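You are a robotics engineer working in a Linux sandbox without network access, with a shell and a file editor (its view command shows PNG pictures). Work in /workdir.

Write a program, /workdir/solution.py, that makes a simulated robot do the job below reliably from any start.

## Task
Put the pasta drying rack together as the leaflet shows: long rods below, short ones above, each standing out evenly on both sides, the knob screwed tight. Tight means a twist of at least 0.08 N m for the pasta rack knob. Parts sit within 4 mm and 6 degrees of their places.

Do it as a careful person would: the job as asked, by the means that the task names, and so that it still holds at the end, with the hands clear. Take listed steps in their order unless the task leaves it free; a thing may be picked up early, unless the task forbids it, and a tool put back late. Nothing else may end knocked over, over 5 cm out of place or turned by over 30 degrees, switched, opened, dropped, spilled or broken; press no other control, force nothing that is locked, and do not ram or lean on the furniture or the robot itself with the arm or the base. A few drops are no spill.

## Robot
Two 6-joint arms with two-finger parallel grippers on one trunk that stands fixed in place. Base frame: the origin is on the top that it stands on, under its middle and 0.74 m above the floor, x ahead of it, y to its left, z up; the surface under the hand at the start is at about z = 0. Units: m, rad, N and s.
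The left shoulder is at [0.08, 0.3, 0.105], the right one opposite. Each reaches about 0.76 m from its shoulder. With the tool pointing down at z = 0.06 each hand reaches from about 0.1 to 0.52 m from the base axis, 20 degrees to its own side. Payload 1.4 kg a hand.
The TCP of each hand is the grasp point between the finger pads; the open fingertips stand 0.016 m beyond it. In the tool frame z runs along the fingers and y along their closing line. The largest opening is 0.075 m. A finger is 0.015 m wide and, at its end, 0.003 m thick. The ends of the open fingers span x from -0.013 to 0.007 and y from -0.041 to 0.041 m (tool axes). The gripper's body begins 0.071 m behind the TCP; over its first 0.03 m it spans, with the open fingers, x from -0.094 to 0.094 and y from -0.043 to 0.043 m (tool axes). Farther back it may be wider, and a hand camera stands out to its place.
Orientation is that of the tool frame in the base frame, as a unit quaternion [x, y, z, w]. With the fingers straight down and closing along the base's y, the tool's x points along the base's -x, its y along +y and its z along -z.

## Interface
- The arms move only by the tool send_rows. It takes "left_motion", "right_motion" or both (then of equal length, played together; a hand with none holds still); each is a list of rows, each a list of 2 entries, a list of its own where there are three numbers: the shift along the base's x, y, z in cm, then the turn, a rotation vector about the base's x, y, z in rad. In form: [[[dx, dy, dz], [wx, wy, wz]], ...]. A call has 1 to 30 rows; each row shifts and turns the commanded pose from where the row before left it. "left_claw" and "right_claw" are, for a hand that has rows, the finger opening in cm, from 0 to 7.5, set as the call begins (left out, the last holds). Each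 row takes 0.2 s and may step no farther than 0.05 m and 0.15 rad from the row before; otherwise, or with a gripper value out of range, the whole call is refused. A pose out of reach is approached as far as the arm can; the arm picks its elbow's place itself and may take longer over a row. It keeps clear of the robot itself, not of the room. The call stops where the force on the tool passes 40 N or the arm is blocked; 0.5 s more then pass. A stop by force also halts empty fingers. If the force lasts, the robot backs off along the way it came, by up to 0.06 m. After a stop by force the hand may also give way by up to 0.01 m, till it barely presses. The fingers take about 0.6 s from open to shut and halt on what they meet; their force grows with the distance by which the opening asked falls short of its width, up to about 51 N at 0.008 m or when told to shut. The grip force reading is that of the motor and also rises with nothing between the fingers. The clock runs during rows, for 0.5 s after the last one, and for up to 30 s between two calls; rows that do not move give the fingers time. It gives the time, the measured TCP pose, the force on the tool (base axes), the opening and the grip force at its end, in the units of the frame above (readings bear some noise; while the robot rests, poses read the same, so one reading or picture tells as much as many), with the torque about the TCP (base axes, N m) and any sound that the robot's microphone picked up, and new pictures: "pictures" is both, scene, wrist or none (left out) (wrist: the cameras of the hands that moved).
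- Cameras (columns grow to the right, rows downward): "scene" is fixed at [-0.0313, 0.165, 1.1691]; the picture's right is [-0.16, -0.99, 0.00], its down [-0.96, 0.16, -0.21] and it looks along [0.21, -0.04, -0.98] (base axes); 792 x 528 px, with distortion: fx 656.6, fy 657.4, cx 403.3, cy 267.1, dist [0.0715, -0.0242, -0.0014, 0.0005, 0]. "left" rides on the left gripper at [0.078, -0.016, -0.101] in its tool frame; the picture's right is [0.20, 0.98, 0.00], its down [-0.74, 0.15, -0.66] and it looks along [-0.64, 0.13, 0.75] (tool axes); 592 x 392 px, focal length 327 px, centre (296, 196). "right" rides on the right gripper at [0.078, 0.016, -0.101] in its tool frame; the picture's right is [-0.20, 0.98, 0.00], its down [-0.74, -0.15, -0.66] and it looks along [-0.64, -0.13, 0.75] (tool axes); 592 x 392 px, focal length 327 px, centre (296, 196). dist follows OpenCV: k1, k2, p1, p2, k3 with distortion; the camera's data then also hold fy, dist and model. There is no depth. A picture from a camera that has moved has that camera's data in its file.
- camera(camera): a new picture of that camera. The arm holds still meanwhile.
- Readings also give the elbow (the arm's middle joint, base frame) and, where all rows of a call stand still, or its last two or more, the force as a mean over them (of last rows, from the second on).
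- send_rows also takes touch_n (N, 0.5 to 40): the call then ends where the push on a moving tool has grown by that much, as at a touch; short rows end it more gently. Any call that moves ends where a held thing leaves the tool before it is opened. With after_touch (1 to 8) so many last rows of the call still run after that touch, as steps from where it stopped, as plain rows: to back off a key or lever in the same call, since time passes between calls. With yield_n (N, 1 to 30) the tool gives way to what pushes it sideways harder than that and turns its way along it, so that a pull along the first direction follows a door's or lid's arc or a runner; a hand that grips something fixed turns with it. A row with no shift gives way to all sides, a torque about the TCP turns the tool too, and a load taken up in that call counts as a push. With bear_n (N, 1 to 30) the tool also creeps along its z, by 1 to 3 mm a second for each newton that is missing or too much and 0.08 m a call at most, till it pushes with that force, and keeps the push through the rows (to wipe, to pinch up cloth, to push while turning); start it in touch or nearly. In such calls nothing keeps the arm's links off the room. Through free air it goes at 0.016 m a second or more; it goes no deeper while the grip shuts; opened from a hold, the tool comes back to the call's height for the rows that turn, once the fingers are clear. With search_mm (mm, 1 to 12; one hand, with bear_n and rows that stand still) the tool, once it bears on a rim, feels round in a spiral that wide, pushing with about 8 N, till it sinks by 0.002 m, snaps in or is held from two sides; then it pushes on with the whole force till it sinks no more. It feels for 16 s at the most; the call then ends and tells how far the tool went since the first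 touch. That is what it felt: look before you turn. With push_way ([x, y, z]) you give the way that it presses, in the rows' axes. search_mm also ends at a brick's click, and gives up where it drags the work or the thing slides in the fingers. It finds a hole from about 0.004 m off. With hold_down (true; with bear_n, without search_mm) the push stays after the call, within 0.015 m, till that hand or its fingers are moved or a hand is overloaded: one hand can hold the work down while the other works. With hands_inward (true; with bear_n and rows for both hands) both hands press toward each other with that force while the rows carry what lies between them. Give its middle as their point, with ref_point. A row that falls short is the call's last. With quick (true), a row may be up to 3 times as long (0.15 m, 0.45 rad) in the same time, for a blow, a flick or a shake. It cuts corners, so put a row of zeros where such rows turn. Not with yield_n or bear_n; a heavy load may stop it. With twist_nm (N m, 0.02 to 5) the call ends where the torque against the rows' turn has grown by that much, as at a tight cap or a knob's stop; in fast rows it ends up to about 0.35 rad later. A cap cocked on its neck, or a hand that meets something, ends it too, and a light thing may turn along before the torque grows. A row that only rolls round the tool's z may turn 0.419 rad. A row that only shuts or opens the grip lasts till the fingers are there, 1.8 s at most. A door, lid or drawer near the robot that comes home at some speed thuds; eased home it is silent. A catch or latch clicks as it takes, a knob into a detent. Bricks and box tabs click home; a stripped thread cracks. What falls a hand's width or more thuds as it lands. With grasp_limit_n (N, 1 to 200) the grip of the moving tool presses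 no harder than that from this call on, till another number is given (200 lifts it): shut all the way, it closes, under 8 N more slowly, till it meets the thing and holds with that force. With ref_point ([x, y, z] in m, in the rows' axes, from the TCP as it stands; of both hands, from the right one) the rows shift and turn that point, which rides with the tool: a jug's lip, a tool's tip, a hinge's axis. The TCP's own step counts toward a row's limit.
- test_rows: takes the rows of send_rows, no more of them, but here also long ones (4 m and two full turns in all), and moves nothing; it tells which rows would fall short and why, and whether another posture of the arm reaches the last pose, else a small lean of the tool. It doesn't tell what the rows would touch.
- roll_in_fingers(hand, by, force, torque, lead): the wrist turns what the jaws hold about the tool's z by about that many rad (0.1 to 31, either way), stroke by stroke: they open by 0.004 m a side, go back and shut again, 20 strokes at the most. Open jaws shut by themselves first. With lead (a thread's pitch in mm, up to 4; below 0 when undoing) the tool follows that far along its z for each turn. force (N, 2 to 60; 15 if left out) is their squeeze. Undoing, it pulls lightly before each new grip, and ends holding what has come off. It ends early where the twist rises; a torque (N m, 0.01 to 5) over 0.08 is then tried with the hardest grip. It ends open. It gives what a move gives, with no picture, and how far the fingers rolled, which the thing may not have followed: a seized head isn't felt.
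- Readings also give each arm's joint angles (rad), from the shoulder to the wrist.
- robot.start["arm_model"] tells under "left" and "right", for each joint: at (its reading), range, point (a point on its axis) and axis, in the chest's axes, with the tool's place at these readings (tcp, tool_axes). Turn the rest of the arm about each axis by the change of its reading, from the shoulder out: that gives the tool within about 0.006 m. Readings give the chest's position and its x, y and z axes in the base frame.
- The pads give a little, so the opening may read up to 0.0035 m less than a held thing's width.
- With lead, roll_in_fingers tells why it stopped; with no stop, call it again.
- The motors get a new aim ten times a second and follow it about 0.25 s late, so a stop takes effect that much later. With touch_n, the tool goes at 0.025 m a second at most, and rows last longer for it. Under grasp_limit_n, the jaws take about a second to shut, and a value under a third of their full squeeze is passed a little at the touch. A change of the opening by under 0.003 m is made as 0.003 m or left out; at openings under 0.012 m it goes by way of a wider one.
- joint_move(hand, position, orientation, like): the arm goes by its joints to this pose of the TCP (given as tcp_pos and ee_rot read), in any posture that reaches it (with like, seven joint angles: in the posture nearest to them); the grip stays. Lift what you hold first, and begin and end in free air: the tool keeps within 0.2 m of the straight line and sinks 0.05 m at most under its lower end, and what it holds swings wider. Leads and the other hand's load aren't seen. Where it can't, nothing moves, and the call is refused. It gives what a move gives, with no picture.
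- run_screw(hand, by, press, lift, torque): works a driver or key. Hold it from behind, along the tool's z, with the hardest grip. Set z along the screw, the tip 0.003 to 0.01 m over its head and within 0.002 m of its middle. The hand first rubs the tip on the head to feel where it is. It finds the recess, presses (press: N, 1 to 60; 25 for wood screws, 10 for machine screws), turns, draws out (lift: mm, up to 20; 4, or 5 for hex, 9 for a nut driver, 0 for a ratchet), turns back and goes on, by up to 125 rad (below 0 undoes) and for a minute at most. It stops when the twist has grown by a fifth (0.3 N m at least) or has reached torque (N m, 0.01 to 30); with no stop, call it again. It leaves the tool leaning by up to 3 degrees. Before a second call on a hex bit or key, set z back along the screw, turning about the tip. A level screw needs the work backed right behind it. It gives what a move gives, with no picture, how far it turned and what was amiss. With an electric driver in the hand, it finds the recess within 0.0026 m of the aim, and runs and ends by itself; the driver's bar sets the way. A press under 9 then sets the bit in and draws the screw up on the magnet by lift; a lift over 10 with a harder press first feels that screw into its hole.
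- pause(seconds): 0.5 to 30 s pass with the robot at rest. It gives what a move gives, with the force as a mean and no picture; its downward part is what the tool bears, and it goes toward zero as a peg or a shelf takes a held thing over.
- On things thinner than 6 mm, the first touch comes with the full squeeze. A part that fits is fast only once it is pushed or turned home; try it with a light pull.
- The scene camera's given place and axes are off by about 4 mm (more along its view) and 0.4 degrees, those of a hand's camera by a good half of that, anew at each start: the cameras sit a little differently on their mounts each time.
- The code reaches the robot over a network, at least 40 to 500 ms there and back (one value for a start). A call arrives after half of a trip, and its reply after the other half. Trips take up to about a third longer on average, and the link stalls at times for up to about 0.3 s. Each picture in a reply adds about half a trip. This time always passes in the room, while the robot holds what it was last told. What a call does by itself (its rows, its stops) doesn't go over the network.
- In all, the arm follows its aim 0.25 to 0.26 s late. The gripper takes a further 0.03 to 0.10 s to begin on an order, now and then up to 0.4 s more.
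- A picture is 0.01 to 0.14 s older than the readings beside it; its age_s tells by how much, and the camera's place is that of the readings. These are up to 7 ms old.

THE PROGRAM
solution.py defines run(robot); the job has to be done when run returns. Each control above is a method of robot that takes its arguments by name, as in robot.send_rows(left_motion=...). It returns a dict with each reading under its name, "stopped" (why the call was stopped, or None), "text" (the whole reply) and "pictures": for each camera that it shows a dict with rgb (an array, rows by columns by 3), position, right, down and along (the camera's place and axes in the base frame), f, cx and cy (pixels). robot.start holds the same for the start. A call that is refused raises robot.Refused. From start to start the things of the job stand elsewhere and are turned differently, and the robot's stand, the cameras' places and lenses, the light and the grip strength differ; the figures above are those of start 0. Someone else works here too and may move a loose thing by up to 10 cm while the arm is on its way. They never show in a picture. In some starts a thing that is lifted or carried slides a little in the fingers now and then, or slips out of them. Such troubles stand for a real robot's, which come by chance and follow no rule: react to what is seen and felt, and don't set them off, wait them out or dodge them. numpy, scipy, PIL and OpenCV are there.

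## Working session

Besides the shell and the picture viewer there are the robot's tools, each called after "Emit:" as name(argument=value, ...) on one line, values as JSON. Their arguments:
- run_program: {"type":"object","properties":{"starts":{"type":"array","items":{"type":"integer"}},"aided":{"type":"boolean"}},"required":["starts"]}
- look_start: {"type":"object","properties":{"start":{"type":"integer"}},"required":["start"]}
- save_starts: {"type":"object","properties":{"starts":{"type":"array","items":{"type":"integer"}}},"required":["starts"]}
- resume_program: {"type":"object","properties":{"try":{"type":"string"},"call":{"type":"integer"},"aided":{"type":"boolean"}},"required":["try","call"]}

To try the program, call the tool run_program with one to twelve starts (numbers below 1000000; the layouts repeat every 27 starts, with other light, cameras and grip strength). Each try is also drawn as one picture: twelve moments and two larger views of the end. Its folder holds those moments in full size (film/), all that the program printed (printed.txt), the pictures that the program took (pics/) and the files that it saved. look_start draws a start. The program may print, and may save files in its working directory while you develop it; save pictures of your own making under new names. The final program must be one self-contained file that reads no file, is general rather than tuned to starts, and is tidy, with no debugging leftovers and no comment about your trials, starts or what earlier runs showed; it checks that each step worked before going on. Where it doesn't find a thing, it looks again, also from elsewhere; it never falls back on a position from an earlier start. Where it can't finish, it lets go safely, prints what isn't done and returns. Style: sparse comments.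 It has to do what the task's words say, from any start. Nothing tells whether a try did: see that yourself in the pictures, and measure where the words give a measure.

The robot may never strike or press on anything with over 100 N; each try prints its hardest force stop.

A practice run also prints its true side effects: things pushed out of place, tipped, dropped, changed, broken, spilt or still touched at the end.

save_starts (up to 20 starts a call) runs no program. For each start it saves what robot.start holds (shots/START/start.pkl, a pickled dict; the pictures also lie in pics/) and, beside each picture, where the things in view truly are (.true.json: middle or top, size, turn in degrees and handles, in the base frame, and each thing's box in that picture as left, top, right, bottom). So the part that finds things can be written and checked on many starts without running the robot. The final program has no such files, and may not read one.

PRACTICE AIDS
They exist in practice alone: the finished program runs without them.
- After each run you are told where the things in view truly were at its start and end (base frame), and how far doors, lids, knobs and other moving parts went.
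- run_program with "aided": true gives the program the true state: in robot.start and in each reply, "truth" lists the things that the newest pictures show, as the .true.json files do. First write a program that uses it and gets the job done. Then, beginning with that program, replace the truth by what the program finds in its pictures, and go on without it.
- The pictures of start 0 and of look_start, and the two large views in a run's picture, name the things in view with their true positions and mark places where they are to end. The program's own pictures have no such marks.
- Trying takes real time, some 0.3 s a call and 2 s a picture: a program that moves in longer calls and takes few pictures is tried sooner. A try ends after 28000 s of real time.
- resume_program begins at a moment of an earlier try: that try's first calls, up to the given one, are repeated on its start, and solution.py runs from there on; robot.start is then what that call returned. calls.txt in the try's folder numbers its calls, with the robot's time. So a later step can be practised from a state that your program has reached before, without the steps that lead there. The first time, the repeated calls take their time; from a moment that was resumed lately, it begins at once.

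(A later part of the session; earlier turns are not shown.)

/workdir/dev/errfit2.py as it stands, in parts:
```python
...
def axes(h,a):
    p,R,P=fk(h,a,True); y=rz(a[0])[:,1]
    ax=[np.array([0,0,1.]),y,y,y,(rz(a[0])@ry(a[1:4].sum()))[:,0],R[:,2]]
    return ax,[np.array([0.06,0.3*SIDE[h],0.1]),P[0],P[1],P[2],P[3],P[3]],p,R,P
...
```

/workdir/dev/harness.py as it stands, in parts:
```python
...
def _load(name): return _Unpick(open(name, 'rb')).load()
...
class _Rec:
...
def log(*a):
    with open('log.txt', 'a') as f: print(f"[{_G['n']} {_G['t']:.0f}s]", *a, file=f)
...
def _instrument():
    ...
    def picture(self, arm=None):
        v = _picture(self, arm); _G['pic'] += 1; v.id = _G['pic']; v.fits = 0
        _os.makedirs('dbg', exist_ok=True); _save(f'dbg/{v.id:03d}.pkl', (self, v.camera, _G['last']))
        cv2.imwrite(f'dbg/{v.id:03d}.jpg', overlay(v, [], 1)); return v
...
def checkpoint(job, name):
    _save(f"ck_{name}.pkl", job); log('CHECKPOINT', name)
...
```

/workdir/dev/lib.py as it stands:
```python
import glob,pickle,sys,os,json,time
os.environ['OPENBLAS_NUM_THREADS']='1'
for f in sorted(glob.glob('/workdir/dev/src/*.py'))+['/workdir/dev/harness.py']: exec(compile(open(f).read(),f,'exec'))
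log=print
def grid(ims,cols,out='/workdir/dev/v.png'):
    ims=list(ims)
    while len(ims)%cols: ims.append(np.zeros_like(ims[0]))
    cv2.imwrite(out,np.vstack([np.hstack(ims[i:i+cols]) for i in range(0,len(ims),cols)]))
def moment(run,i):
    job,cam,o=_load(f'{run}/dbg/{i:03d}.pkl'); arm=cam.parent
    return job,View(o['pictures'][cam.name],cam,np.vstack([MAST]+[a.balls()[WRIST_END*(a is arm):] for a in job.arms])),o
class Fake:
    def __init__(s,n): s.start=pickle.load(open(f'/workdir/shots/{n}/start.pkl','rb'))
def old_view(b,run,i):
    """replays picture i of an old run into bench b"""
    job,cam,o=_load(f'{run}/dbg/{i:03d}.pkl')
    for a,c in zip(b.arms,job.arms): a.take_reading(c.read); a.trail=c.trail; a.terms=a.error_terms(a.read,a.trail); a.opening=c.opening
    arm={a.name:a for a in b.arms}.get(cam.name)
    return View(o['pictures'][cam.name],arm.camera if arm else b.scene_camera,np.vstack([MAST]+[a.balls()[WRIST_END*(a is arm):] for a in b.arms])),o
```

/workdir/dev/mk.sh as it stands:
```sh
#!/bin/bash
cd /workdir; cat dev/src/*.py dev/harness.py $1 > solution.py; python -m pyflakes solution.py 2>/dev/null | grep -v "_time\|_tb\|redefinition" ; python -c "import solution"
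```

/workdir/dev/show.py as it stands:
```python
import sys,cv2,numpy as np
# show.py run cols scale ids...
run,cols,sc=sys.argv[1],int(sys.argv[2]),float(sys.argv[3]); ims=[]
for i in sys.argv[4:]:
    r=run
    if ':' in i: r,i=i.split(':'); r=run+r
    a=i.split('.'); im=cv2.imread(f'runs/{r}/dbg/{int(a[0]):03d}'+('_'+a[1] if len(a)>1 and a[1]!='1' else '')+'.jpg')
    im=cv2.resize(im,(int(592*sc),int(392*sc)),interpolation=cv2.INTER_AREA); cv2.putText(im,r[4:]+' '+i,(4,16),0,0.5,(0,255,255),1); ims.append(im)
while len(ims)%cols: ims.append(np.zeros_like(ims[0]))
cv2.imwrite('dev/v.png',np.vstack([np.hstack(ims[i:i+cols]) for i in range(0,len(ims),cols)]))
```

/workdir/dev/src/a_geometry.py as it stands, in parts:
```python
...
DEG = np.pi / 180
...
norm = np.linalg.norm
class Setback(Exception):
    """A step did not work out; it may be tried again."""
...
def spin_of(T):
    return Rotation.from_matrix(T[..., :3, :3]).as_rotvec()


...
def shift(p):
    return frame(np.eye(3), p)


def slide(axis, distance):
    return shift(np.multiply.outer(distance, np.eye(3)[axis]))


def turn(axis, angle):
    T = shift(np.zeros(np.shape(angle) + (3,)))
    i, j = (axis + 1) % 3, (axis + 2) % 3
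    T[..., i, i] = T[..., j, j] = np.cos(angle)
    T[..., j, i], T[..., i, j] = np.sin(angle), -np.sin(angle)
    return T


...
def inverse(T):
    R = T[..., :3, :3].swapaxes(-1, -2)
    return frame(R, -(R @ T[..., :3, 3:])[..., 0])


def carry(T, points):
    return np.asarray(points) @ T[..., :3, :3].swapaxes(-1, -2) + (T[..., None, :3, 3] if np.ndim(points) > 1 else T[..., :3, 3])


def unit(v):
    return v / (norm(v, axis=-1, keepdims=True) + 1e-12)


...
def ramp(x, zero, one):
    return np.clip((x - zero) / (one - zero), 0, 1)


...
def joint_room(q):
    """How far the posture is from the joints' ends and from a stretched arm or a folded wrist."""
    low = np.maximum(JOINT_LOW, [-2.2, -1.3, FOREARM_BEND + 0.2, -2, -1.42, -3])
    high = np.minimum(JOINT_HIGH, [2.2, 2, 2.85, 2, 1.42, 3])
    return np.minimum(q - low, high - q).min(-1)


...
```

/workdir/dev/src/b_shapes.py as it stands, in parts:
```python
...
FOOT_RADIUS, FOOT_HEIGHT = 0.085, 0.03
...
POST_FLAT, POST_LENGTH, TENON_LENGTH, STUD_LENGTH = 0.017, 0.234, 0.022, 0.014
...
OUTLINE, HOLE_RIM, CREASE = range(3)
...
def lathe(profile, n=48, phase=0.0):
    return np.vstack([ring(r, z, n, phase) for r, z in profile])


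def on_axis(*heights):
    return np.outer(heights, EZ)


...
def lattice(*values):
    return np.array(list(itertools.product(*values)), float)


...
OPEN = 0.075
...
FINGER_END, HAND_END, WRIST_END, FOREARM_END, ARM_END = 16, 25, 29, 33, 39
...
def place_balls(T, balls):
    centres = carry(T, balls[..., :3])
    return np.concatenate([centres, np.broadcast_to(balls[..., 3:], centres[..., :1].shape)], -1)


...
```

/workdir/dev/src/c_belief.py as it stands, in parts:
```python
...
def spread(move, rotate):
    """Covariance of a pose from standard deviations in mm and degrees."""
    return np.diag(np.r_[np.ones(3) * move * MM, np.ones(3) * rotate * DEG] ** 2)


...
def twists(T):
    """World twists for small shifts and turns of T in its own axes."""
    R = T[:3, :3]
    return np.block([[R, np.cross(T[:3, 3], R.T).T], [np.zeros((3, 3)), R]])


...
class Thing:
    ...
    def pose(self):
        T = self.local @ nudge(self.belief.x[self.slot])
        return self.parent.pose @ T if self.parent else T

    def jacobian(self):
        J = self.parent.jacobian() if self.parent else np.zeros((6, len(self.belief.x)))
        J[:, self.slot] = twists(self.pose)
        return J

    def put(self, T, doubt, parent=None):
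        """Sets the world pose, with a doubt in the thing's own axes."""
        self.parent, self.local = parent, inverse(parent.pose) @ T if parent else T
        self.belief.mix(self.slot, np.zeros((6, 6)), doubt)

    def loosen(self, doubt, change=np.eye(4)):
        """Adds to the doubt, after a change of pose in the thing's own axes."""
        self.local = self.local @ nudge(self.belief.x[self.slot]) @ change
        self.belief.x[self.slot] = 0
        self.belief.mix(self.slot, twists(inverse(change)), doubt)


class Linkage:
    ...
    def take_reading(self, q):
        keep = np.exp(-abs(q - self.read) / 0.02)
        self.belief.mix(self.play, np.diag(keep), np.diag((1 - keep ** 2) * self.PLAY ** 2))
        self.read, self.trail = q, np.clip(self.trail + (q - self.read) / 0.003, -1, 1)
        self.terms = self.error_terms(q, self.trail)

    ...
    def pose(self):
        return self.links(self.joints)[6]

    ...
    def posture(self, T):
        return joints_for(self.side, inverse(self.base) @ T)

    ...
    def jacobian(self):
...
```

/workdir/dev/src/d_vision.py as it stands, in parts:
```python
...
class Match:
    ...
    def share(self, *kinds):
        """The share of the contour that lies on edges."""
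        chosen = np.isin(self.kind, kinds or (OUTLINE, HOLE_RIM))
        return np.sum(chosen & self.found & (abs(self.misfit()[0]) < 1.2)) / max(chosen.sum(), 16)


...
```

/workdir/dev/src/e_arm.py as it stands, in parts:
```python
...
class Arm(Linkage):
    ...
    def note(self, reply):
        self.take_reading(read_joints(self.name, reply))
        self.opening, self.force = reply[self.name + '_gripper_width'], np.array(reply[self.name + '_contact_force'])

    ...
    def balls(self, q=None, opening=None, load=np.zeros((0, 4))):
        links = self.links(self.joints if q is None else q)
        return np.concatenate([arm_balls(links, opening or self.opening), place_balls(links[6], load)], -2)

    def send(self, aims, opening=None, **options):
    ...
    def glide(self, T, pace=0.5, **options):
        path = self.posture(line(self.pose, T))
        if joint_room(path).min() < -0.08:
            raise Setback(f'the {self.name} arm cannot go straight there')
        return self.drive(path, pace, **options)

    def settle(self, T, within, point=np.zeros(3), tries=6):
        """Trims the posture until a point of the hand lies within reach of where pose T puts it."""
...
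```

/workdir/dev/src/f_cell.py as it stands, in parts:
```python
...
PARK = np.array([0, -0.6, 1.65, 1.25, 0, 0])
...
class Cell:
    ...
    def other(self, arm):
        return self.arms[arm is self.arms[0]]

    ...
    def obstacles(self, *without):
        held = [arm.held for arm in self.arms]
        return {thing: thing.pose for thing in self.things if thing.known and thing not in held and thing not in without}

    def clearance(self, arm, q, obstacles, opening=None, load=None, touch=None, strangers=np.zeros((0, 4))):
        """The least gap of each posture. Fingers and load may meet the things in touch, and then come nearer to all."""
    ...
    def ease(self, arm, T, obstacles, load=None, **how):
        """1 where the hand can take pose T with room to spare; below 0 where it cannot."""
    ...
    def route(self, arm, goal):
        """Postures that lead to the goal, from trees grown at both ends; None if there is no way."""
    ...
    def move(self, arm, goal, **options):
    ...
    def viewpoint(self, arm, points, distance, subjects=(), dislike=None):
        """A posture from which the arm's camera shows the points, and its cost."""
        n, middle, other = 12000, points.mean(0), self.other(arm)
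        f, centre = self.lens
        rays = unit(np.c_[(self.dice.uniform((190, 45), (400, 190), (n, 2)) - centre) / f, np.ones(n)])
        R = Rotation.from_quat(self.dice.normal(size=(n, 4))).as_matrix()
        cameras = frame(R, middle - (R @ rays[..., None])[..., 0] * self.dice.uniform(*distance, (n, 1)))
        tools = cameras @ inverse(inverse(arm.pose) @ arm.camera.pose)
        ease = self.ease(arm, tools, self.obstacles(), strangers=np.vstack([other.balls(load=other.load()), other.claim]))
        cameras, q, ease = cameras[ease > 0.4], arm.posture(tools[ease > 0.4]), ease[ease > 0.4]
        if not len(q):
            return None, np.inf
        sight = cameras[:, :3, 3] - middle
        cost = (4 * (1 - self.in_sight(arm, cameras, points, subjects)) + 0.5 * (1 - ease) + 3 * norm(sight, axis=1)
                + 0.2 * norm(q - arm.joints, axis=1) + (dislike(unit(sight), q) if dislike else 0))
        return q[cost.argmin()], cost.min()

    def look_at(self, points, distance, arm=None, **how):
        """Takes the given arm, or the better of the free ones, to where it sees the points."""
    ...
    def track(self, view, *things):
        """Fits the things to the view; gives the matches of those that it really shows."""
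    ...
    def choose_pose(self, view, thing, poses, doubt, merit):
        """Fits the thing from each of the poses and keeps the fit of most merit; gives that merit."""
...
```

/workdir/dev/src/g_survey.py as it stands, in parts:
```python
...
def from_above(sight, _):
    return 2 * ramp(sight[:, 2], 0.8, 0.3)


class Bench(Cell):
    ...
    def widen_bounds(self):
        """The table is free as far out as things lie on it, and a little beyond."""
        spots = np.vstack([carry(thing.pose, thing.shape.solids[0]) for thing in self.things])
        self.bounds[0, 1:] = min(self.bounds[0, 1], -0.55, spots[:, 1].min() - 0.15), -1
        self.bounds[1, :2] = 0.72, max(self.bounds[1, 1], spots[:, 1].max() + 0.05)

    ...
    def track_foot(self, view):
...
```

Emit:
run_program(starts=[0,2,3,6,14,18,22,23], aided=true)

```text
start 0: the program crashed; ended at 66 s after 26 calls; force stops 0; side effects: none; picture: runs/011_start0/film.png
truly, at the start (base frame, m): pasta rack foot middle [0.266, -0.081, 0.015], turned 178.0 degrees; pasta rack post middle [0.439, -0.238, 0.017], turned -136.0 degrees; long drying rod middle [0.166, 0.211, 0.018], turned -97.0 degrees; long drying rod middle [0.211, 0.205, 0.018], turned -97.0 degrees; long drying rod middle [0.257, 0.199, 0.018], turned -97.0 degrees; long drying rod middle [0.302, 0.193, 0.018], turned -97.0 degrees; short drying rod middle [0.24, -0.297, 0.018], turned -112.0 degrees; short drying rod middle [0.283, -0.314, 0.018], turned -112.0 degrees; short drying rod middle [0.326, -0.332, 0.018], turned -112.0 degrees; pasta rack knob middle [0.439, -0.463, 0.016], turned 177.0 degrees; short rod rest middle [0.283, -0.314, 0.009], turned -112.0 degrees; pasta rack leaflet middle [0.62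, 0.282, 0.133], turned -105.0 degrees; long rod rest middle [0.234, 0.202, 0.009], turned -97.0 degrees
truly, at the end (base frame, m): pasta rack foot middle [0.266, -0.081, 0.015], turned 178.0 degrees; pasta rack post middle [0.439, -0.238, 0.017], turned -136.0 degrees; long drying rod middle [0.166, 0.211, 0.018], turned -97.0 degrees; long drying rod middle [0.211, 0.205, 0.018], turned -97.0 degrees; long drying rod middle [0.257, 0.199, 0.018], turned -97.0 degrees; long drying rod middle [0.302, 0.193, 0.018], turned -97.0 degrees; short drying rod middle [0.24, -0.297, 0.018], turned -112.0 degrees; short drying rod middle [0.283, -0.314, 0.018], turned -112.0 degrees; short drying rod middle [0.326, -0.332, 0.018], turned -112.0 degrees; pasta rack knob middle [0.439, -0.463, 0.016], turned 177.0 degrees; short rod rest middle [0.283, -0.314, 0.009], turned -112.0 degrees; long rod rest middle [0.234, 0.202, 0.009], turned -97.0 degrees; pasta rack leaflet middle [0.62, 0.282, 0.133], turned -105.0 degrees
Traceback (most recent call last):
  File "solution.py", line 1225, in run
    b.survey()
    ~~~~~~~~^^
  File "solution.py", line 1093, in survey
    views = scenes + [view for arm in self.arms for view in self.calibrate(arm)]
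                                                            ~~~~~~~~~~~~~~^^^^^
  File "solution.py", line 1143, in calibrate
    view = self.look_at(rim, (0.18 if near else 0.25, 0.55), arm, subjects=[self.foot], dislike=dislike)
  File "solution.py", line 1038, in look_at
    self.move(arm, q)
    ~~~~~~~~~^^^^^^^^
  File "solution.py", line 988, in move
    raise Setback(f'no free way for the {arm.name} arm')
<run_path>.Setback: no free way for the right arm

start 2: the program ran to its end; ended at 76 s after 30 calls; force stops 0; side effects: none; picture: runs/011_start2/film.png
truly, at the start (base frame, m): pasta rack foot middle [0.256, 0.055, 0.015], turned -67.0 degrees; pasta rack post middle [0.479, -0.242, 0.017], turned -105.0 degrees; long drying rod middle [0.251, 0.33, 0.018], turned -74.0 degrees; long drying rod middle [0.295, 0.343, 0.018], turned -74.0 degrees; long drying rod middle [0.339, 0.356, 0.018], turned -74.0 degrees; long drying rod middle [0.383, 0.369, 0.018], turned -74.0 degrees; short drying rod middle [0.173, -0.24, 0.018], turned -73.0 degrees; short drying rod middle [0.217, -0.226, 0.018], turned -73.0 degrees; short drying rod middle [0.261, -0.212, 0.018], turned -73.0 degrees; pasta rack knob middle [0.196, -0.45, 0.016], turned -162.0 degrees; long rod rest middle [0.317, 0.349, 0.009], turned -74.0 degrees; short rod rest middle [0.217, -0.226, 0.009], turned -73.0 degrees; pasta rack leaflet middle [0.664, 0.257, 0.133], turned -96.0 degrees
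truly, at the end (base frame, m): pasta rack foot middle [0.256, 0.055, 0.015], turned -67.0 degrees; pasta rack post middle [0.479, -0.242, 0.017], turned -105.0 degrees; long drying rod middle [0.251, 0.33, 0.018], turned -74.0 degrees; long drying rod middle [0.295, 0.343, 0.018], turned -74.0 degrees; long drying rod middle [0.339, 0.356, 0.018], turned -74.0 degrees; long drying rod middle [0.383, 0.369, 0.018], turned -74.0 degrees; short drying rod middle [0.173, -0.24, 0.018], turned -73.0 degrees; short drying rod middle [0.217, -0.226, 0.018], turned -73.0 degrees; short drying rod middle [0.261, -0.212, 0.018], turned -73.0 degrees; long rod rest middle [0.317, 0.349, 0.009], turned -74.0 degrees; short rod rest middle [0.217, -0.226, 0.009], turned -73.0 degrees; pasta rack leaflet middle [0.664, 0.257, 0.133], turned -96.0 degrees
foot [0.257 0.053 0.018]
post [ 0.486 -0.247  0.017]
knob [ 0.201 -0.458  0.019]
long rod [0.385 0.368 0.018]
short rod [ 0.176 -0.244  0.018]

start 3: the program ran to its end; ended at 79 s after 30 calls; force stops 0; side effects: none; picture: runs/011_start3/film.png
truly, at the start (base frame, m): pasta rack foot middle [0.317, 0.25, 0.015], turned -69.0 degrees; pasta rack post middle [0.426, -0.048, 0.017], turned -117.0 degrees; long drying rod middle [0.307, 0.524, 0.018], turned -71.0 degrees; long drying rod middle [0.35, 0.539, 0.018], turned -71.0 degrees; long drying rod middle [0.394, 0.554, 0.018], turned -71.0 degrees; long drying rod middle [0.437, 0.569, 0.018], turned -71.0 degrees; short drying rod middle [0.144, -0.025, 0.018], turned -66.0 degrees; short drying rod middle [0.186, -0.006, 0.018], turned -66.0 degrees; short drying rod middle [0.228, 0.013, 0.018], turned -66.0 degrees; pasta rack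 knob middle [0.593, 0.107, 0.016], turned 50.0 degrees; long rod rest middle [0.372, 0.547, 0.009], turned -71.0 degrees; short rod rest middle [0.186, -0.006, 0.009], turned -66.0 degrees
truly, at the end (base frame, m): pasta rack foot middle [0.317, 0.25, 0.015], turned -69.0 degrees; pasta rack post middle [0.426, -0.048, 0.017], turned -117.0 degrees; long drying rod middle [0.307, 0.524, 0.018], turned -71.0 degrees; long drying rod middle [0.35, 0.539, 0.018], turned -71.0 degrees; long drying rod middle [0.394, 0.554, 0.018], turned -71.0 degrees; long drying rod middle [0.437, 0.569, 0.018], turned -71.0 degrees; short drying rod middle [0.144, -0.025, 0.018], turned -66.0 degrees; short drying rod middle [0.186, -0.006, 0.018], turned -66.0 degrees; short drying rod middle [0.228, 0.013, 0.018], turned -66.0 degrees; pasta rack knob middle [0.593, 0.107, 0.016], turned 50.0 degrees; short rod rest middle [0.186, -0.006, 0.009], turned -66.0 degrees; long rod rest middle [0.372, 0.547, 0.009], turned -71.0 degrees; pasta rack leaflet middle [0.651, 0.392, 0.133], turned -94.0 degrees
foot [0.314 0.249 0.018]
post [ 0.419 -0.049  0.017]
knob [0.59  0.105 0.019]
long rod [0.433 0.568 0.018]
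short rod [ 0.141 -0.027  0.018]

start 6: the program ran to its end; ended at 72 s after 30 calls; force stops 0; side effects: none; picture: runs/011_start6/film.png
truly, at the start (base frame, m): pasta rack foot middle [0.191, 0.043, 0.015], turned -59.0 degrees; pasta rack post middle [0.458, -0.225, 0.017], turned -139.0 degrees; long drying rod middle [0.213, 0.342, 0.018], turned -76.0 degrees; long drying rod middle [0.258, 0.353, 0.018], turned -76.0 degrees; long drying rod middle [0.302, 0.364, 0.018], turned -76.0 degrees; long drying rod middle [0.347, 0.375, 0.018], turned -76.0 degrees; short drying rod middle [0.253, -0.223, 0.018], turned -124.0 degrees; short drying rod middle [0.291, -0.249, 0.018], turned -124.0 degrees; short drying rod middle [0.329, -0.275, 0.018], turned -124.0 degrees; pasta rack knob middle [0.356, -0.495, 0.016], turned 121.0 degrees; short rod rest middle [0.291, -0.249, 0.009], turned -124.0 degrees; long rod rest middle [0.28, 0.359, 0.009], turned -76.0 degrees; pasta rack leaflet middle [0.598, 0.163, 0.133], turned -77.0 degrees
truly, at the end (base frame, m): pasta rack foot middle [0.191, 0.043, 0.015], turned -59.0 degrees; pasta rack post middle [0.458, -0.225, 0.017], turned -139.0 degrees; long drying rod middle [0.213, 0.342, 0.018], turned -76.0 degrees; long drying rod middle [0.258, 0.353, 0.018], turned -76.0 degrees; long drying rod middle [0.302, 0.364, 0.018], turned -76.0 degrees; long drying rod middle [0.347, 0.375, 0.018], turned -76.0 degrees; short drying rod middle [0.253, -0.223, 0.018], turned -124.0 degrees; short drying rod middle [0.291, -0.249, 0.018], turned -124.0 degrees; short drying rod middle [0.329, -0.275, 0.018], turned -124.0 degrees; pasta rack knob middle [0.356, -0.495, 0.016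], turned 121.0 degrees; short rod rest middle [0.291, -0.249, 0.009], turned -124.0 degrees; long rod rest middle [0.28, 0.359, 0.009], turned -76.0 degrees; pasta rack leaflet middle [0.598, 0.163, 0.133], turned -77.0 degrees
foot [0.19  0.043 0.018]
post [ 0.458 -0.222  0.017]
knob [ 0.357 -0.494  0.019]
long rod [0.347 0.377 0.018]
short rod [ 0.254 -0.223  0.018]

start 14: the program ran to its end; ended at 58 s after 26 calls; force stops 0; side effects: none; picture: runs/011_start14/film.png
truly, at the start (base frame, m): pasta rack foot middle [0.21, 0.175, 0.015], turned -180.0 degrees; pasta rack post middle [0.427, -0.178, 0.017], turned -151.0 degrees; long drying rod middle [0.227, 0.468, 0.018], turned -81.0 degrees; long drying rod middle [0.272, 0.476, 0.018], turned -81.0 degrees; long drying rod middle [0.318, 0.483, 0.018], turned -81.0 degrees; long drying rod middle [0.363, 0.491, 0.018], turned -81.0 degrees; short drying rod middle [0.192, -0.099, 0.018], turned -76.0 degrees; short drying rod middle [0.237, -0.088, 0.018], turned -76.0 degrees; short drying rod middle [0.282, -0.077, 0.018], turned -76.0 degrees; pasta rack knob middle [0.238, -0.277, 0.016], turned -113.0 degrees; long rod rest middle [0.295, 0.479, 0.009], turned -81.0 degrees; short rod rest middle [0.237, -0.088, 0.009], turned -76.0 degrees; pasta rack leaflet middle [0.529, 0.393, 0.133], turned -94.0 degrees
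truly, at the end (base frame, m): pasta rack foot middle [0.21, 0.175, 0.015], turned -180.0 degrees; pasta rack post middle [0.427, -0.178, 0.017], turned -151.0 degrees; long drying rod middle [0.227, 0.468, 0.018], turned -81.0 degrees; long drying rod middle [0.272, 0.476, 0.018], turned -81.0 degrees; long drying rod middle [0.318, 0.483, 0.018], turned -81.0 degrees; long drying rod middle [0.363, 0.491, 0.018], turned -81.0 degrees; short drying rod middle [0.192, -0.099, 0.018], turned -76.0 degrees; short drying rod middle [0.237, -0.088, 0.018], turned -76.0 degrees; short drying rod middle [0.282, -0.077, 0.018], turned -76.0 degrees; short rod rest middle [0.237, -0.088, 0.009], turned -76.0 degrees; long rod rest middle [0.295, 0.479, 0.009], turned -81.0 degrees; pasta rack leaflet middle [0.529, 0.393, 0.133], turned -94.0 degrees
foot [0.208 0.178 0.018]
post [ 0.423 -0.178  0.017]
knob [ 0.232 -0.279  0.019]
long rod [0.362 0.495 0.018]
short rod [ 0.189 -0.098  0.018]

start 18: the program ran to its end; ended at 75 s after 30 calls; force stops 0; side effects: none; picture: runs/011_start18/film.png
truly, at the start (base frame, m): pasta rack foot middle [0.331, 0.035, 0.015], turned 97.0 degrees; pasta rack post middle [0.459, -0.254, 0.017], turned -122.0 degrees; long drying rod middle [0.224, 0.35, 0.018], turned -77.0 degrees; long drying rod middle [0.269, 0.36, 0.018], turned -77.0 degrees; long drying rod middle [0.314, 0.37, 0.018], turned -77.0 degrees; long drying rod middle [0.359, 0.38, 0.018], turned -77.0 degrees; short drying rod middle [0.17, -0.214, 0.018], turned -82.0 degrees; short drying rod middle [0.216, -0.208, 0.018], turned -82.0 degrees; short drying rod middle [0.261, -0.201, 0.018], turned -82.0 degrees; pasta rack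 knob middle [0.367, -0.374, 0.016], turned 88.0 degrees; long rod rest middle [0.291, 0.365, 0.009], turned -77.0 degrees; pasta rack leaflet middle [0.626, 0.293, 0.133], turned -74.0 degrees; short rod rest middle [0.216, -0.208, 0.009], turned -82.0 degrees
truly, at the end (base frame, m): pasta rack foot middle [0.331, 0.035, 0.015], turned 97.0 degrees; pasta rack post middle [0.459, -0.254, 0.017], turned -122.0 degrees; long drying rod middle [0.224, 0.35, 0.018], turned -77.0 degrees; long drying rod middle [0.269, 0.36, 0.018], turned -77.0 degrees; long drying rod middle [0.314, 0.37, 0.018], turned -77.0 degrees; long drying rod middle [0.359, 0.38, 0.018], turned -77.0 degrees; short drying rod middle [0.17, -0.214, 0.018], turned -82.0 degrees; short drying rod middle [0.216, -0.208, 0.018], turned -82.0 degrees; short drying rod middle [0.261, -0.201, 0.018], turned -82.0 degrees; pasta rack knob middle [0.367, -0.374, 0.016], turned 88.0 degrees; short rod rest middle [0.216, -0.208, 0.009], turned -82.0 degrees; long rod rest middle [0.291, 0.365, 0.009], turned -77.0 degrees; pasta rack leaflet middle [0.626, 0.293, 0.133], turned -74.0 degrees
foot [0.33  0.036 0.018]
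post [ 0.463 -0.25   0.017]
knob [ 0.367 -0.374  0.019]
long rod [0.36  0.382 0.018]
short rod [ 0.169 -0.211  0.018]

start 22: the program ran to its end; ended at 77 s after 32 calls; force stops 0; side effects: none; picture: runs/011_start22/film.png
truly, at the start (base frame, m): pasta rack foot middle [0.39, -0.264, 0.015], turned -66.0 degrees; pasta rack post middle [0.431, -0.558, 0.017], turned -115.0 degrees; long drying rod middle [0.186, 0.068, 0.018], turned -87.0 degrees; long drying rod middle [0.232, 0.071, 0.018], turned -87.0 degrees; long drying rod middle [0.278, 0.074, 0.018], turned -87.0 degrees; long drying rod middle [0.324, 0.076, 0.018], turned -87.0 degrees; short drying rod middle [0.207, -0.551, 0.018], turned -92.0 degrees; short drying rod middle [0.253, -0.553, 0.018], turned -92.0 degrees; short drying rod middle [0.299, -0.554, 0.018], turned -92.0 degrees; pasta rack knob middle [0.645, -0.463, 0.016], turned -92.0 degrees; long rod rest middle [0.255, 0.072, 0.009], turned -87.0 degrees; short rod rest middle [0.253, -0.553, 0.009], turned -92.0 degrees; pasta rack leaflet middle [0.645, -0.001, 0.133], turned -98.0 degrees
truly, at the end (base frame, m): pasta rack foot middle [0.39, -0.264, 0.015], turned -66.0 degrees; pasta rack post middle [0.431, -0.558, 0.017], turned -115.0 degrees; long drying rod middle [0.186, 0.068, 0.018], turned -87.0 degrees; long drying rod middle [0.232, 0.071, 0.018], turned -87.0 degrees; long drying rod middle [0.278, 0.074, 0.018], turned -87.0 degrees; long drying rod middle [0.324, 0.076, 0.018], turned -87.0 degrees; short drying rod middle [0.207, -0.551, 0.018], turned -92.0 degrees; short drying rod middle [0.253, -0.553, 0.018], turned -92.0 degrees; short drying rod middle [0.299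, -0.554, 0.018], turned -92.0 degrees; pasta rack knob middle [0.645, -0.463, 0.016], turned -92.0 degrees; long rod rest middle [0.255, 0.072, 0.009], turned -87.0 degrees; pasta rack leaflet middle [0.645, -0.001, 0.133], turned -98.0 degrees; short rod rest middle [0.253, -0.553, 0.009], turned -92.0 degrees
foot [ 0.39  -0.264  0.018]
post [ 0.432 -0.561  0.017]
knob [ 0.645 -0.464  0.019]
long rod [0.326 0.077 0.018]
short rod [ 0.206 -0.546  0.018]

start 23: the program ran to its end; ended at 74 s after 30 calls; force stops 0; side effects: none; picture: runs/011_start23/film.png
truly, at the start (base frame, m): pasta rack foot middle [0.262, -0.274, 0.015], turned -78.0 degrees; pasta rack post middle [0.486, -0.571, 0.017], turned -101.0 degrees; long drying rod middle [0.157, 0.045, 0.018], turned -112.0 degrees; long drying rod middle [0.199, 0.028, 0.018], turned -112.0 degrees; long drying rod middle [0.242, 0.011, 0.018], turned -112.0 degrees; long drying rod middle [0.285, -0.006, 0.018], turned -112.0 degrees; short drying rod middle [0.272, -0.572, 0.018], turned -89.0 degrees; short drying rod middle [0.318, -0.571, 0.018], turned -89.0 degrees; short drying rod middle [0.364, -0.57, 0.018], turned -89.0 degrees; pasta rack knob middle [0.205, -0.565, 0.016], turned 41.0 degrees; short rod rest middle [0.318, -0.571, 0.009], turned -89.0 degrees; long rod rest middle [0.221, 0.019, 0.009], turned -112.0 degrees; pasta rack leaflet middle [0.599, -0.031, 0.133], turned -70.0 degrees
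truly, at the end (base frame, m): pasta rack foot middle [0.262, -0.274, 0.015], turned -78.0 degrees; pasta rack post middle [0.486, -0.571, 0.017], turned -101.0 degrees; long drying rod middle [0.157, 0.045, 0.018], turned -112.0 degrees; long drying rod middle [0.199, 0.028, 0.018], turned -112.0 degrees; long drying rod middle [0.242, 0.011, 0.018], turned -112.0 degrees; long drying rod middle [0.285, -0.006, 0.018], turned -112.0 degrees; short drying rod middle [0.272, -0.572, 0.018], turned -89.0 degrees; short drying rod middle [0.318, -0.571, 0.018], turned -89.0 degrees; short drying rod middle [0.364, -0.57, 0.018], turned -89.0 degrees; pasta rack knob middle [0.205, -0.565, 0.016], turned 41.0 degrees; long rod rest middle [0.221, 0.019, 0.009], turned -112.0 degrees; short rod rest middle [0.318, -0.571, 0.009], turned -89.0 degrees; pasta rack leaflet middle [0.599, -0.031, 0.133], turned -70.0 degrees
foot [ 0.26  -0.274  0.018]
post [ 0.477 -0.567  0.017]
knob [ 0.197 -0.559  0.019]
long rod [ 0.282 -0.009  0.018]
short rod [ 0.266 -0.574  0.018]
```

```bash
cd /workdir && tail -5 runs/011_start0/log.txt; ls runs/011_start0/dbg/*.pkl | tail -1; cat > dev/t15.py <<'E'
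exec(open('dev/lib.py').read())
i=int(sorted(glob.glob('runs/011_start0/dbg/*.pkl'))[-1][-7:-4])
b,v,o=moment('runs/011_start0',i); a=b.arms[1]
print(a.joints,b.clearance(a,a.joints,b.obstacles(),strangers=b.arms[0].balls()),b.arms[0].joints)
rim = carry(b.foot.pose, lathe([(0.02, FOOT_HEIGHT), (0.06, FOOT_HEIGHT)], 8))
b.arms[0].take_reading(PARK); b.arms[0].busy=True
post=[moment('runs/011_start0',j)[0].arms[1].joints for j in range(i-3,i+1)]
for k in range(8):
    q,c=b.viewpoint(a,rim,(0.18,0.55),[b.foot],lambda s,q:from_above(s,q)+sum(1.6*np.exp(-norm(q-p,axis=1)) for p in post)); t=time.time(); r=b.route(a,q)
    print(q,b.clearance(a,q,b.obstacles()),None if r is None else len(r),time.time()-t)
E
python dev/t15.py
```

```text
[15 32s]    fit 8.1 left surprise 2 foot n150 1.00/1.00 d1.3
[17 37s]    fit 9.1 right surprise 4 foot n139 0.90/1.00 d16.2
[19 41s]    fit 10.1 right surprise 2 foot n169 0.99/1.00 d2.1
[22 49s]    fit 11.1 right surprise 1 foot n154 1.00/1.00 d2.9
[25 60s]    fit 12.1 right surprise 5 foot n168 0.97/1.00 d0.9
runs/011_start0/dbg/012.pkl
[ 2.0273 -0.4221  2.5914  0.9504  1.104  -1.4735] 0.027417053743258313 [-0.7835  0.0119  2.1816  0.368   0.4443 -1.6848]
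[0.7286 0.2644 1.6991 1.1841 0.0112 1.4382] 0.028288223483518046 None 1.2587151527404785
[ 0.8114  0.126   1.8173  1.1958 -0.1137 -1.5509] 0.036162360462071455 77 0.5034275054931641
[ 0.7756 -0.5487  2.3796  0.7312 -0.0875  1.8341] 0.032104092512736465 None 1.1115303039550781
[ 0.8228 -0.3235  2.0653  1.0504  0.0562  1.8172] 0.06743233834160497 150 1.2392828464508057
[0.8624 0.1067 1.5466 1.2756 0.0034 0.8037] 0.09168910134152629 112 0.3004024028778076
[0.7942 0.1259 1.6249 1.1491 0.0728 1.36  ] 0.08297207669194263 244 1.134950876235962
[ 0.9338  0.1366  1.8013  1.2109  0.2608 -0.1296] 0.038662681747263464 None 1.2598671913146973
[ 1.3916  0.2506  1.8161  1.2799  0.6418 -0.7837] 0.04095375976635515 97 0.1515061855316162
```

```bash
cd /workdir && python - <<'E'
p='dev/src/a_geometry.py'; s=open(p).read()
s=s.replace("[-2.2, -1.3,","[-1.7, -1.3,").replace("[2.2, 2, 2.85","[1.7, 2, 2.85")
open(p,'w').write(s)
p='dev/src/f_cell.py'; s=open(p).read()
s=s.replace("+ 0.2 * norm(q - arm.joints, axis=1) + (dislike","+ 0.2 * norm(q - arm.joints, axis=1) + ramp(abs(q[:, 0]), 1.1, 1.7) + (dislike")
open(p,'w').write(s)
E
cat >> dev/lib.py <<'E'
def truths(s):
    th={}
    for f in glob.glob(f'/workdir/shots/{s}/pics/*.true.json'):
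        for t in json.load(open(f))['things']: th[(t['name'],tuple(t['centre']))]=t
    if s==3: th[1]=dict(name='leaflet',centre=[0.651,0.392,0],yaw=-94)
    if s==26: th[1]=dict(name='leaflet',centre=[0.66,0.40,0],yaw=-90)
    return list(th.values())
def layout(s,cls=None):
    """a job with everything at its true place"""
    b=(cls or Job)(Fake(s)); th=truths(s); g=lambda n:[t for t in th if t['name'].endswith(n)]
    P=lambda t,d=0:shift(np.array(t['centre'])*[1,1,0])@turn(Z,(t['yaw']+d)*DEG); z=spread(1,0.3)
    b.foot.put(P(g('foot')[0]),z); b.knob.put(P(g('knob')[0]),z); b.post.put(P(g('post')[0],41)@b.post.shape.resting,z)
    b.leaflet.put(P(g('leaflet')[0],90)@slide(X,-0.0965),z)
    for rest,rods,n in zip(b.rests,(b.rods[:4],b.rods[4:]),('long drying rod','short drying rod')):
        rest.put(P(sorted(g(n),key=lambda t:t['centre'][0])[1]),z)
        for rod,T in zip(rods,rest.pose@rest.shape.seats): rod.put(T,z,rest)
    b.widen_bounds()
    for a in b.arms: a.take_reading(PARK.astype(float))
    return b
E
cat > dev/t16.py <<'E'
exec(open('dev/lib.py').read())
Job=Bench
for s in range(27):
    b=layout(s); out=[]
    g=lattice(np.arange(0.06,0.225,0.02),np.arange(-50,51,5)*DEG,[0,np.pi])
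    G=slide(Z,g[:,0])@turn(Y,np.pi/2+g[:,1])@turn(Z,g[:,2])@slide(Z,-0.002)
    for a in b.arms[::-1]:
        ob=b.obstacles(); st=b.other(a).balls()[ARM_END-3:]
        e=np.minimum(b.ease(a,b.post.pose@G,ob,opening=0.06,touch=[b.post],strangers=st),b.ease(a,slide(Z,0.06)@b.post.pose@G,ob,opening=0.06,strangers=st))
        load=place_balls(inverse(G),b.post.shape.balls); ob=b.obstacles(b.post)
        def place(y): return np.min([b.ease(a,b.foot.pose@slide(Z,FOOT_HEIGHT+h)@turn(Z,y)@G,ob,load=load,opening=0.034,touch=[b.foot],strangers=st) for h in (0,0.05)]+[e],0)
        E=np.array([np.maximum(place(y),place(y+np.pi)) for y in np.arange(0,180,15)*DEG]); k=E[0].argmax()
        out.append(f"{a.name} pick {e.max():.2f} best {E[0].max():.2f} at {g[k,0]:.2f},{g[k,1]/DEG:.0f},{g[k,2]/DEG:.0f} "+''.join('#' if v>0.25 else '+' if v>0 else '.' for v in E.max(1)))
    print(s,*out)
E
python dev/t16.py
```

```text
0 right pick 1.00 best 0.86 at 0.16,30,180 #########.+# left pick -0.34 best -1.18 at 0.06,0,0 ............
1 right pick -0.93 best -2.27 at 0.06,50,180 ............ left pick -0.29 best -1.18 at 0.08,5,0 ............
2 right pick 1.00 best 0.37 at 0.16,-5,0 ##..######## left pick 0.15 best -1.18 at 0.06,5,0 ............
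3 right pick 1.00 best 1.00 at 0.14,5,0 ##...####### left pick 1.00 best -1.51 at 0.16,10,0 ............
4 right pick 1.00 best 1.00 at 0.18,5,0 #####.+##### left pick 0.11 best -1.18 at 0.06,0,0 ............
5 right pick 1.00 best 0.52 at 0.22,-5,0 #####..##### left pick -1.18 best -1.18 at 0.06,0,0 ............
6 right pick 1.00 best 1.00 at 0.20,20,0 ##..+####### left pick -0.91 best -1.18 at 0.10,5,0 ............
7 right pick 1.00 best 1.00 at 0.16,10,0 ######..+### left pick -1.18 best -1.18 at 0.06,0,0 ............
8 right pick 1.00 best 0.36 at 0.06,20,0 ##########.. left pick -1.18 best -1.18 at 0.06,-5,0 ............
9 right pick 1.00 best 1.00 at 0.14,0,0 ####..###### left pick 0.87 best -1.18 at 0.06,0,0 ............
10 right pick 1.00 best 1.00 at 0.20,20,0 ##..######## left pick -1.18 best -1.18 at 0.06,-5,0 ............
11 right pick 1.00 best 1.00 at 0.22,20,0 #########..# left pick 0.97 best -1.03 at 0.06,0,180 ............
12 right pick 1.00 best 0.43 at 0.18,-10,0 #########... left pick 1.00 best -1.18 at 0.08,0,0 ............
13 right pick 1.00 best 0.68 at 0.12,15,0 #########+.# left pick -1.18 best -1.18 at 0.06,0,0 ............
14 right pick 1.00 best -0.34 at 0.06,5,180 .#########.. left pick 0.15 best -1.18 at 0.06,0,180 ............
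15 right pick 1.00 best 1.00 at 0.14,0,0 ###..####### left pick -1.18 best -1.18 at 0.06,-5,0 ............
16 right pick 1.00 best 0.39 at 0.14,40,180 #......+#..# left pick -1.18 best -1.18 at 0.06,0,0 ............
17 right pick 1.00 best -0.44 at 0.08,50,180 .########### left pick -1.18 best -1.18 at 0.06,-5,0 ............
18 right pick 1.00 best 1.00 at 0.14,0,0 ###.######## left pick -0.25 best -1.18 at 0.06,-5,0 ............
19 right pick 0.42 best -0.75 at 0.08,-10,0 ............ left pick -1.18 best -1.18 at 0.06,5,0 ............
20 right pick 0.57 best 0.57 at 0.16,25,0 ##########.. left pick -1.18 best -1.18 at 0.06,-5,0 ............
21 right pick 0.62 best 0.45 at 0.06,20,0 #.+######### left pick -1.18 best -1.18 at 0.06,-5,0 ............
22 right pick 1.00 best -1.47 at 0.06,15,0 ..+......... left pick -1.18 best -1.18 at 0.06,-30,0 ............
23 right pick 1.00 best -2.49 at 0.06,-5,180 ............ left pick -1.18 best -1.18 at 0.06,-25,0 ............
24 right pick 1.00 best 1.00 at 0.16,5,0 #+...####### left pick 1.00 best -1.18 at 0.06,0,0 ............
25 right pick 1.00 best 1.00 at 0.16,5,0 ########.+## left pick 0.87 best -2.20 at 0.06,20,0 ............
26 right pick 1.00 best 1.00 at 0.14,5,0 ####..###### left pick 1.00 best -1.82 at 0.08,15,0 ............
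```

```bash
cd /workdir && cat > dev/src/h_hands.py <<'E'
# ---------------------------------------------------------------- handling the parts

def hand_pose(place, heading, tilt):
    """Fingers down, then tilted toward the heading, which points away from the hand's camera."""
    return shift(place) @ turn(Z, heading) @ turn(Y, np.pi - tilt)


class Hands(Bench):
    """Taking hold of parts, showing them to the other hand's camera and letting them go."""

    def grip(self, arm, thing, G):
        """Takes hold of the thing, with the hand at pose G in the thing's axes."""
        self.move(arm, arm.posture(slide(Z, 0.06) @ thing.pose @ G), opening=OPEN)
        for height in (0.03, 0):
            if not self.track(self.picture(arm), thing):
                raise Setback(f'the {thing.name} is not where it was seen')
            arm.glide(slide(Z, height) @ thing.pose @ G, opening=OPEN if height else thing.shape.width + 0.026)
            arm.settle(slide(Z, height) @ thing.pose @ G, 0.0012)
        arm.send([arm.aim] * 4, 0)
        if abs(arm.opening - thing.shape.width) > 0.005:
            raise Setback(f'the hand missed the {thing.name}')
        thing.put(thing.pose, spread(1.5, 1.5), arm)
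        arm.held, arm.busy = thing, True

    def relative_doubt(self, thing, other, point):
        J = (twists(shift(-point)) @ (thing.jacobian() - other.jacobian()))[:3]
        return J @ self.belief.P @ J.T


E
cat > dev/src/i_job.py <<'E'
class Job(Hands):
    pass
E
cat >> dev/harness.py <<'E'
def restore(robot, path):
    _instrument(); _Rec(robot); b = _load('/workdir/runs/' + path + '.pkl'); b.__class__ = Job
    for a in b.arms: a.note(robot.start)
    return b
def pp(T): return np.round(np.r_[T[:3, 3] * 1e3, spin_of(T) / DEG], 1)
E
cat > dev/x2.py <<'E'
def run(robot):
    b=restore(robot,'011_start18/ck_survey'); L,R=b.arms; post=b.post; foot=b.foot
    pts=carry(post.pose,on_axis(*np.linspace(-0.02,0.24,8)))
    v=b.look_at(pts,(0.2,0.45),R,subjects=[post],dislike=from_above)
    M=shift(post.shape.middle)
    hyp=[post.pose@M@turn(X,f)@turn(Z,r)@inverse(M) for f in (0,np.pi) for r in np.arange(4)*np.pi/4]
    log('merit',b.choose_pose(v,post,hyp,([10,10,0.2],[0.1,0.1,3]),lambda m:m.share(HOLE_RIM)+m.share(OUTLINE)),pp(post.pose))
    if post.pose[2,0]>0: post.loosen(spread(0,0),turn(Z,np.pi))
    G=slide(Z,0.14)@turn(Y,np.pi/2)@slide(Z,-0.004)
    b.grip(R,post,G); log('open',R.opening,R.force)
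    R.glide(slide(Z,0.08)@R.pose); b.track(b.picture(R),post); log('in hand',pp(inverse(R.pose)@post.pose@G),R.force)
    b.track_foot(b.look_at(carry(foot.pose,lathe([(0.06,0.03)],8)),(0.2,0.4),L,subjects=[foot],dislike=from_above))
    Gh=lambda: inverse(post.pose)@R.pose
    yaw=max((0,np.pi),key=lambda y:joint_room(R.posture(foot.pose@slide(Z,0.06)@turn(Z,y)@G)))
    goal=lambda h: foot.pose@slide(Z,FOOT_HEIGHT+h)@turn(Z,yaw)
    b.move(R,R.posture(goal(0.06)@Gh())); R.glide(goal(0.034)@Gh())
    sights=[]; tip=on_axis(-TENON_LENGTH)[0]
    for k in range(3):
        pts=carry(foot.pose,np.vstack([lathe([(0.018,0.03),(0.018,0.06)],4),on_axis(0.09,0.12)]))
        v=b.look_at(pts,(0.13,0.35),L,subjects=[foot,post],dislike=lambda s,q:3*abs(s[:,2]-0.5)+sum(2*(s@p)**2 for p in sights[-1:]))
        sights.append(unit(v.pose[:3,3]-pts.mean(0)))
        for j in range(2):
            b.track(v,post,foot); log('rel',pp(inverse(goal(0.03)@shift(tip))@post.pose@shift(tip)),np.sqrt(np.linalg.eigvalsh(b.relative_doubt(post,foot,carry(post.pose,tip))))*1e3,sights[-1])
            if j: break
            R.settle(goal(0.03)@Gh(),0.0005,carry(inverse(Gh()),tip)); v=b.picture(L)
    R.settle(goal(0.03)@Gh(),0.0005,carry(inverse(Gh()),tip))
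    checkpoint(b,'over')
    for h in (0.018,0.008,0,-0.01,-0.02,-0.03,0):
        R.glide(goal(h)@Gh(),0.2); log(h,pp(inverse(goal(0))@post.pose),R.force); b.picture(L)
    R.send([R.aim]*4,OPEN); post.put(goal(0),spread([0.3,0.3,2],0.7),foot); R.held=None; R.busy=False
    R.glide(R.pose@slide(Z,-0.06)); foot.loosen(spread([1,1,0],[0,0,1])); b.track(b.picture(L),post,foot); log(pp(inverse(goal(0))@post.pose))
    checkpoint(b,'post')
E
dev/mk.sh dev/x2.py; tail -2 runs/011_start18/calls.txt | cut -c1-200
```

```text
29 74.3 s camera
30 74.9 s camera
```

Emit:
resume_program(try="011_start18", call=30, aided=true)

```text
start 18: the program ran to its end; ended at 209 s after 66 calls; force stops 0; side effects: none; picture: runs/012_start18/film.png
truly, at the start (base frame, m): pasta rack foot middle [0.331, 0.035, 0.015], turned 97.0 degrees; pasta rack post middle [0.459, -0.254, 0.017], turned -122.0 degrees; long drying rod middle [0.224, 0.35, 0.018], turned -77.0 degrees; long drying rod middle [0.269, 0.36, 0.018], turned -77.0 degrees; long drying rod middle [0.314, 0.37, 0.018], turned -77.0 degrees; long drying rod middle [0.359, 0.38, 0.018], turned -77.0 degrees; short drying rod middle [0.17, -0.214, 0.018], turned -82.0 degrees; short drying rod middle [0.216, -0.208, 0.018], turned -82.0 degrees; short drying rod middle [0.261, -0.201, 0.018], turned -82.0 degrees; pasta rack knob middle [0.367, -0.374, 0.016], turned 88.0 degrees; long rod rest middle [0.291, 0.365, 0.009], turned -77.0 degrees; pasta rack leaflet middle [0.626, 0.293, 0.133], turned -74.0 degrees; short rod rest middle [0.216, -0.208, 0.009], turned -82.0 degrees
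truly, at the end (base frame, m): pasta rack foot middle [0.331, 0.034, 0.015], turned 97.0 degrees; pasta rack post middle [0.331, 0.034, 0.144], turned 97.0 degrees; long drying rod middle [0.224, 0.35, 0.018], turned -77.0 degrees; long drying rod middle [0.269, 0.36, 0.018], turned -77.0 degrees; long drying rod middle [0.314, 0.37, 0.018], turned -77.0 degrees; long drying rod middle [0.359, 0.38, 0.018], turned -77.0 degrees; short drying rod middle [0.17, -0.214, 0.018], turned -82.0 degrees; short drying rod middle [0.216, -0.208, 0.018], turned -82.0 degrees; short drying rod middle [0.261, -0.201, 0.018], turned -82.0 degrees; pasta rack knob middle [0.367, -0.374, 0.016], turned 88.0 degrees; short rod rest middle [0.216, -0.208, 0.009], turned -82.0 degrees; long rod rest middle [0.291, 0.365, 0.009], turned -77.0 degrees; pasta rack leaflet middle [0.626, 0.293, 0.133], turned -74.0 degrees
```

```bash
cd /workdir && cut -c1-220 runs/012_start18/log.txt; python dev/show.py 012_start18 3 1 1.9 3 4 6 9.1 11 12 15 19
```

```text
[2 80s]    fit 1.1 right surprise 7 post n364 0.94/0.51 d7.4
[2 80s]    fit 1.2 right surprise 2 post n347 0.91/0.00 d6.8
[2 80s]    fit 1.3 right surprise 2 post n347 0.90/0.03 d6.8
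[2 80s]    fit 1.4 right surprise 2 post n348 0.91/0.02 d6.8
[2 80s]    fit 1.5 right surprise 5 post n351 0.72/0.72 d13.8
[2 80s]    fit 1.6 right surprise 4 post n348 0.75/0.07 d12.6
[2 80s]    fit 1.7 right surprise 3 post n370 0.76/0.03 d12.3
[2 80s]    fit 1.8 right surprise 7 post n350 0.71/0.00 d13.6
[2 80s]    fit 1.9 right surprise 7 post n364 0.94/0.51 d7.4
[2 80s] merit 1.4531632387399114 [ 444.3 -141.1   17.2   64.1   72.6  -63.9]
[4 87s]    fit 2.1 right surprise 6 post n234 1.00/0.79 d2.1
[9 95s]    fit 3.1 right surprise 6 post n280 1.00/0.66 d1.2
[14 105s] open 0.0338 [ 0.7  0.7 -0.2]
[16 108s]    fit 4.1 right surprise 0 post n265 1.00/0.59 d0.8
[16 108s] in hand [ 0.3 -0.3 -0.1  0.1 -0.  -0.1] [-0.1 -0.3 -1.6]
[18 114s]    fit 5.1 left surprise 2 foot n158 0.99/1.00 d0.4
[24 132s]    fit 6.1 left surprise 25 post n156 0.78/0.63 d3.5 | foot n92 1.00/0.94 d1.1
[24 132s] rel [0.9 2.9 4.6 1.1 0.4 0.1] [0.1792 0.2446 0.7028] [-0.6561  0.5832  0.479 ]
[31 143s]    fit 7.1 left surprise 4 post n156 0.75/0.64 d1.5 | foot n84 0.99/0.62 d0.2
[31 143s] rel [-0.3  3.8 -1.9  0.9  0.2  0.3] [0.1894 0.2242 0.6695] [-0.6561  0.5832  0.479 ]
[33 150s]    fit 8.1 left surprise 9 post n166 0.86/0.75 d2.1 | foot n134 0.96/0.88 d1.0
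[33 150s] rel [ 0.   4.2 -1.4  0.8  0.3  0.4] [0.1395 0.1881 0.2562] [0.5377 0.5604 0.6299]
[40 161s]    fit 9.1 left surprise 2 post n162 0.84/0.73 d0.4 | foot n127 0.99/0.44 d0.0
[40 161s] rel [-0.2  0.  -0.7  0.1  0.1 -0.1] [0.1305 0.2076 0.4178] [0.5377 0.5604 0.6299]
[42 169s]    fit 10.1 left surprise 3 post n167 0.78/0.68 d0.6 | foot n88 1.00/0.75 d0.6
[42 169s] rel [-0.2  0.1 -0.5  0.1  0.1 -0.1] [0.1287 0.1788 0.1943] [-0.7106  0.494   0.501 ]
[49 179s]    fit 11.1 left surprise 3 post n166 0.76/0.80 d0.4 | foot n89 1.00/0.75 d0.1
[49 179s] rel [ 0.2  0.2  0.3  0.1 -0.  -0.1] [0.1588 0.1916 0.4178] [-0.7106  0.494   0.501 ]
[49 179s] CHECKPOINT over
[50 182s] 0.018 [-0.1  0.5 20.7 -0.1 -0.1  0.1] [-0.3 -0.1 -1.8]
[52 185s] 0.008 [ 2.  -0.7 19.6 -0.9 -0.8  0.4] [-0.3 -0.8  1.7]
[54 188s] 0 [ 4.5 -1.  18.7 -1.6 -1.6  0.9] [-1.7 -1.6  2.8]
[56 192s] -0.01 [ 5.  -1.8  7.8 -1.5 -1.6  0.9] [-1.1  0.7  1.9]
[58 195s] -0.02 [ 5.9 -2.3  2.5 -1.8 -1.9  0.8] [-1.2  0.8  2.2]
[60 199s] -0.03 [ 8.3 -3.1  0.4 -2.1 -2.7  0.9] [-1.9 -1.   7.3]
[62 203s] 0 [ 1.4 -2.6  1.6 -0.7 -0.3  0.1] [ 0.7  0.8 -0.7]
[66 208s]    fit 19.1 left surprise 8 post n198 0.96/0.67 d2.8 | foot n76 1.00/0.00 d1.2
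[66 208s] [-0.4  0.2  2.6 -0.6  0.2  0.1]
[66 208s] CHECKPOINT post
```

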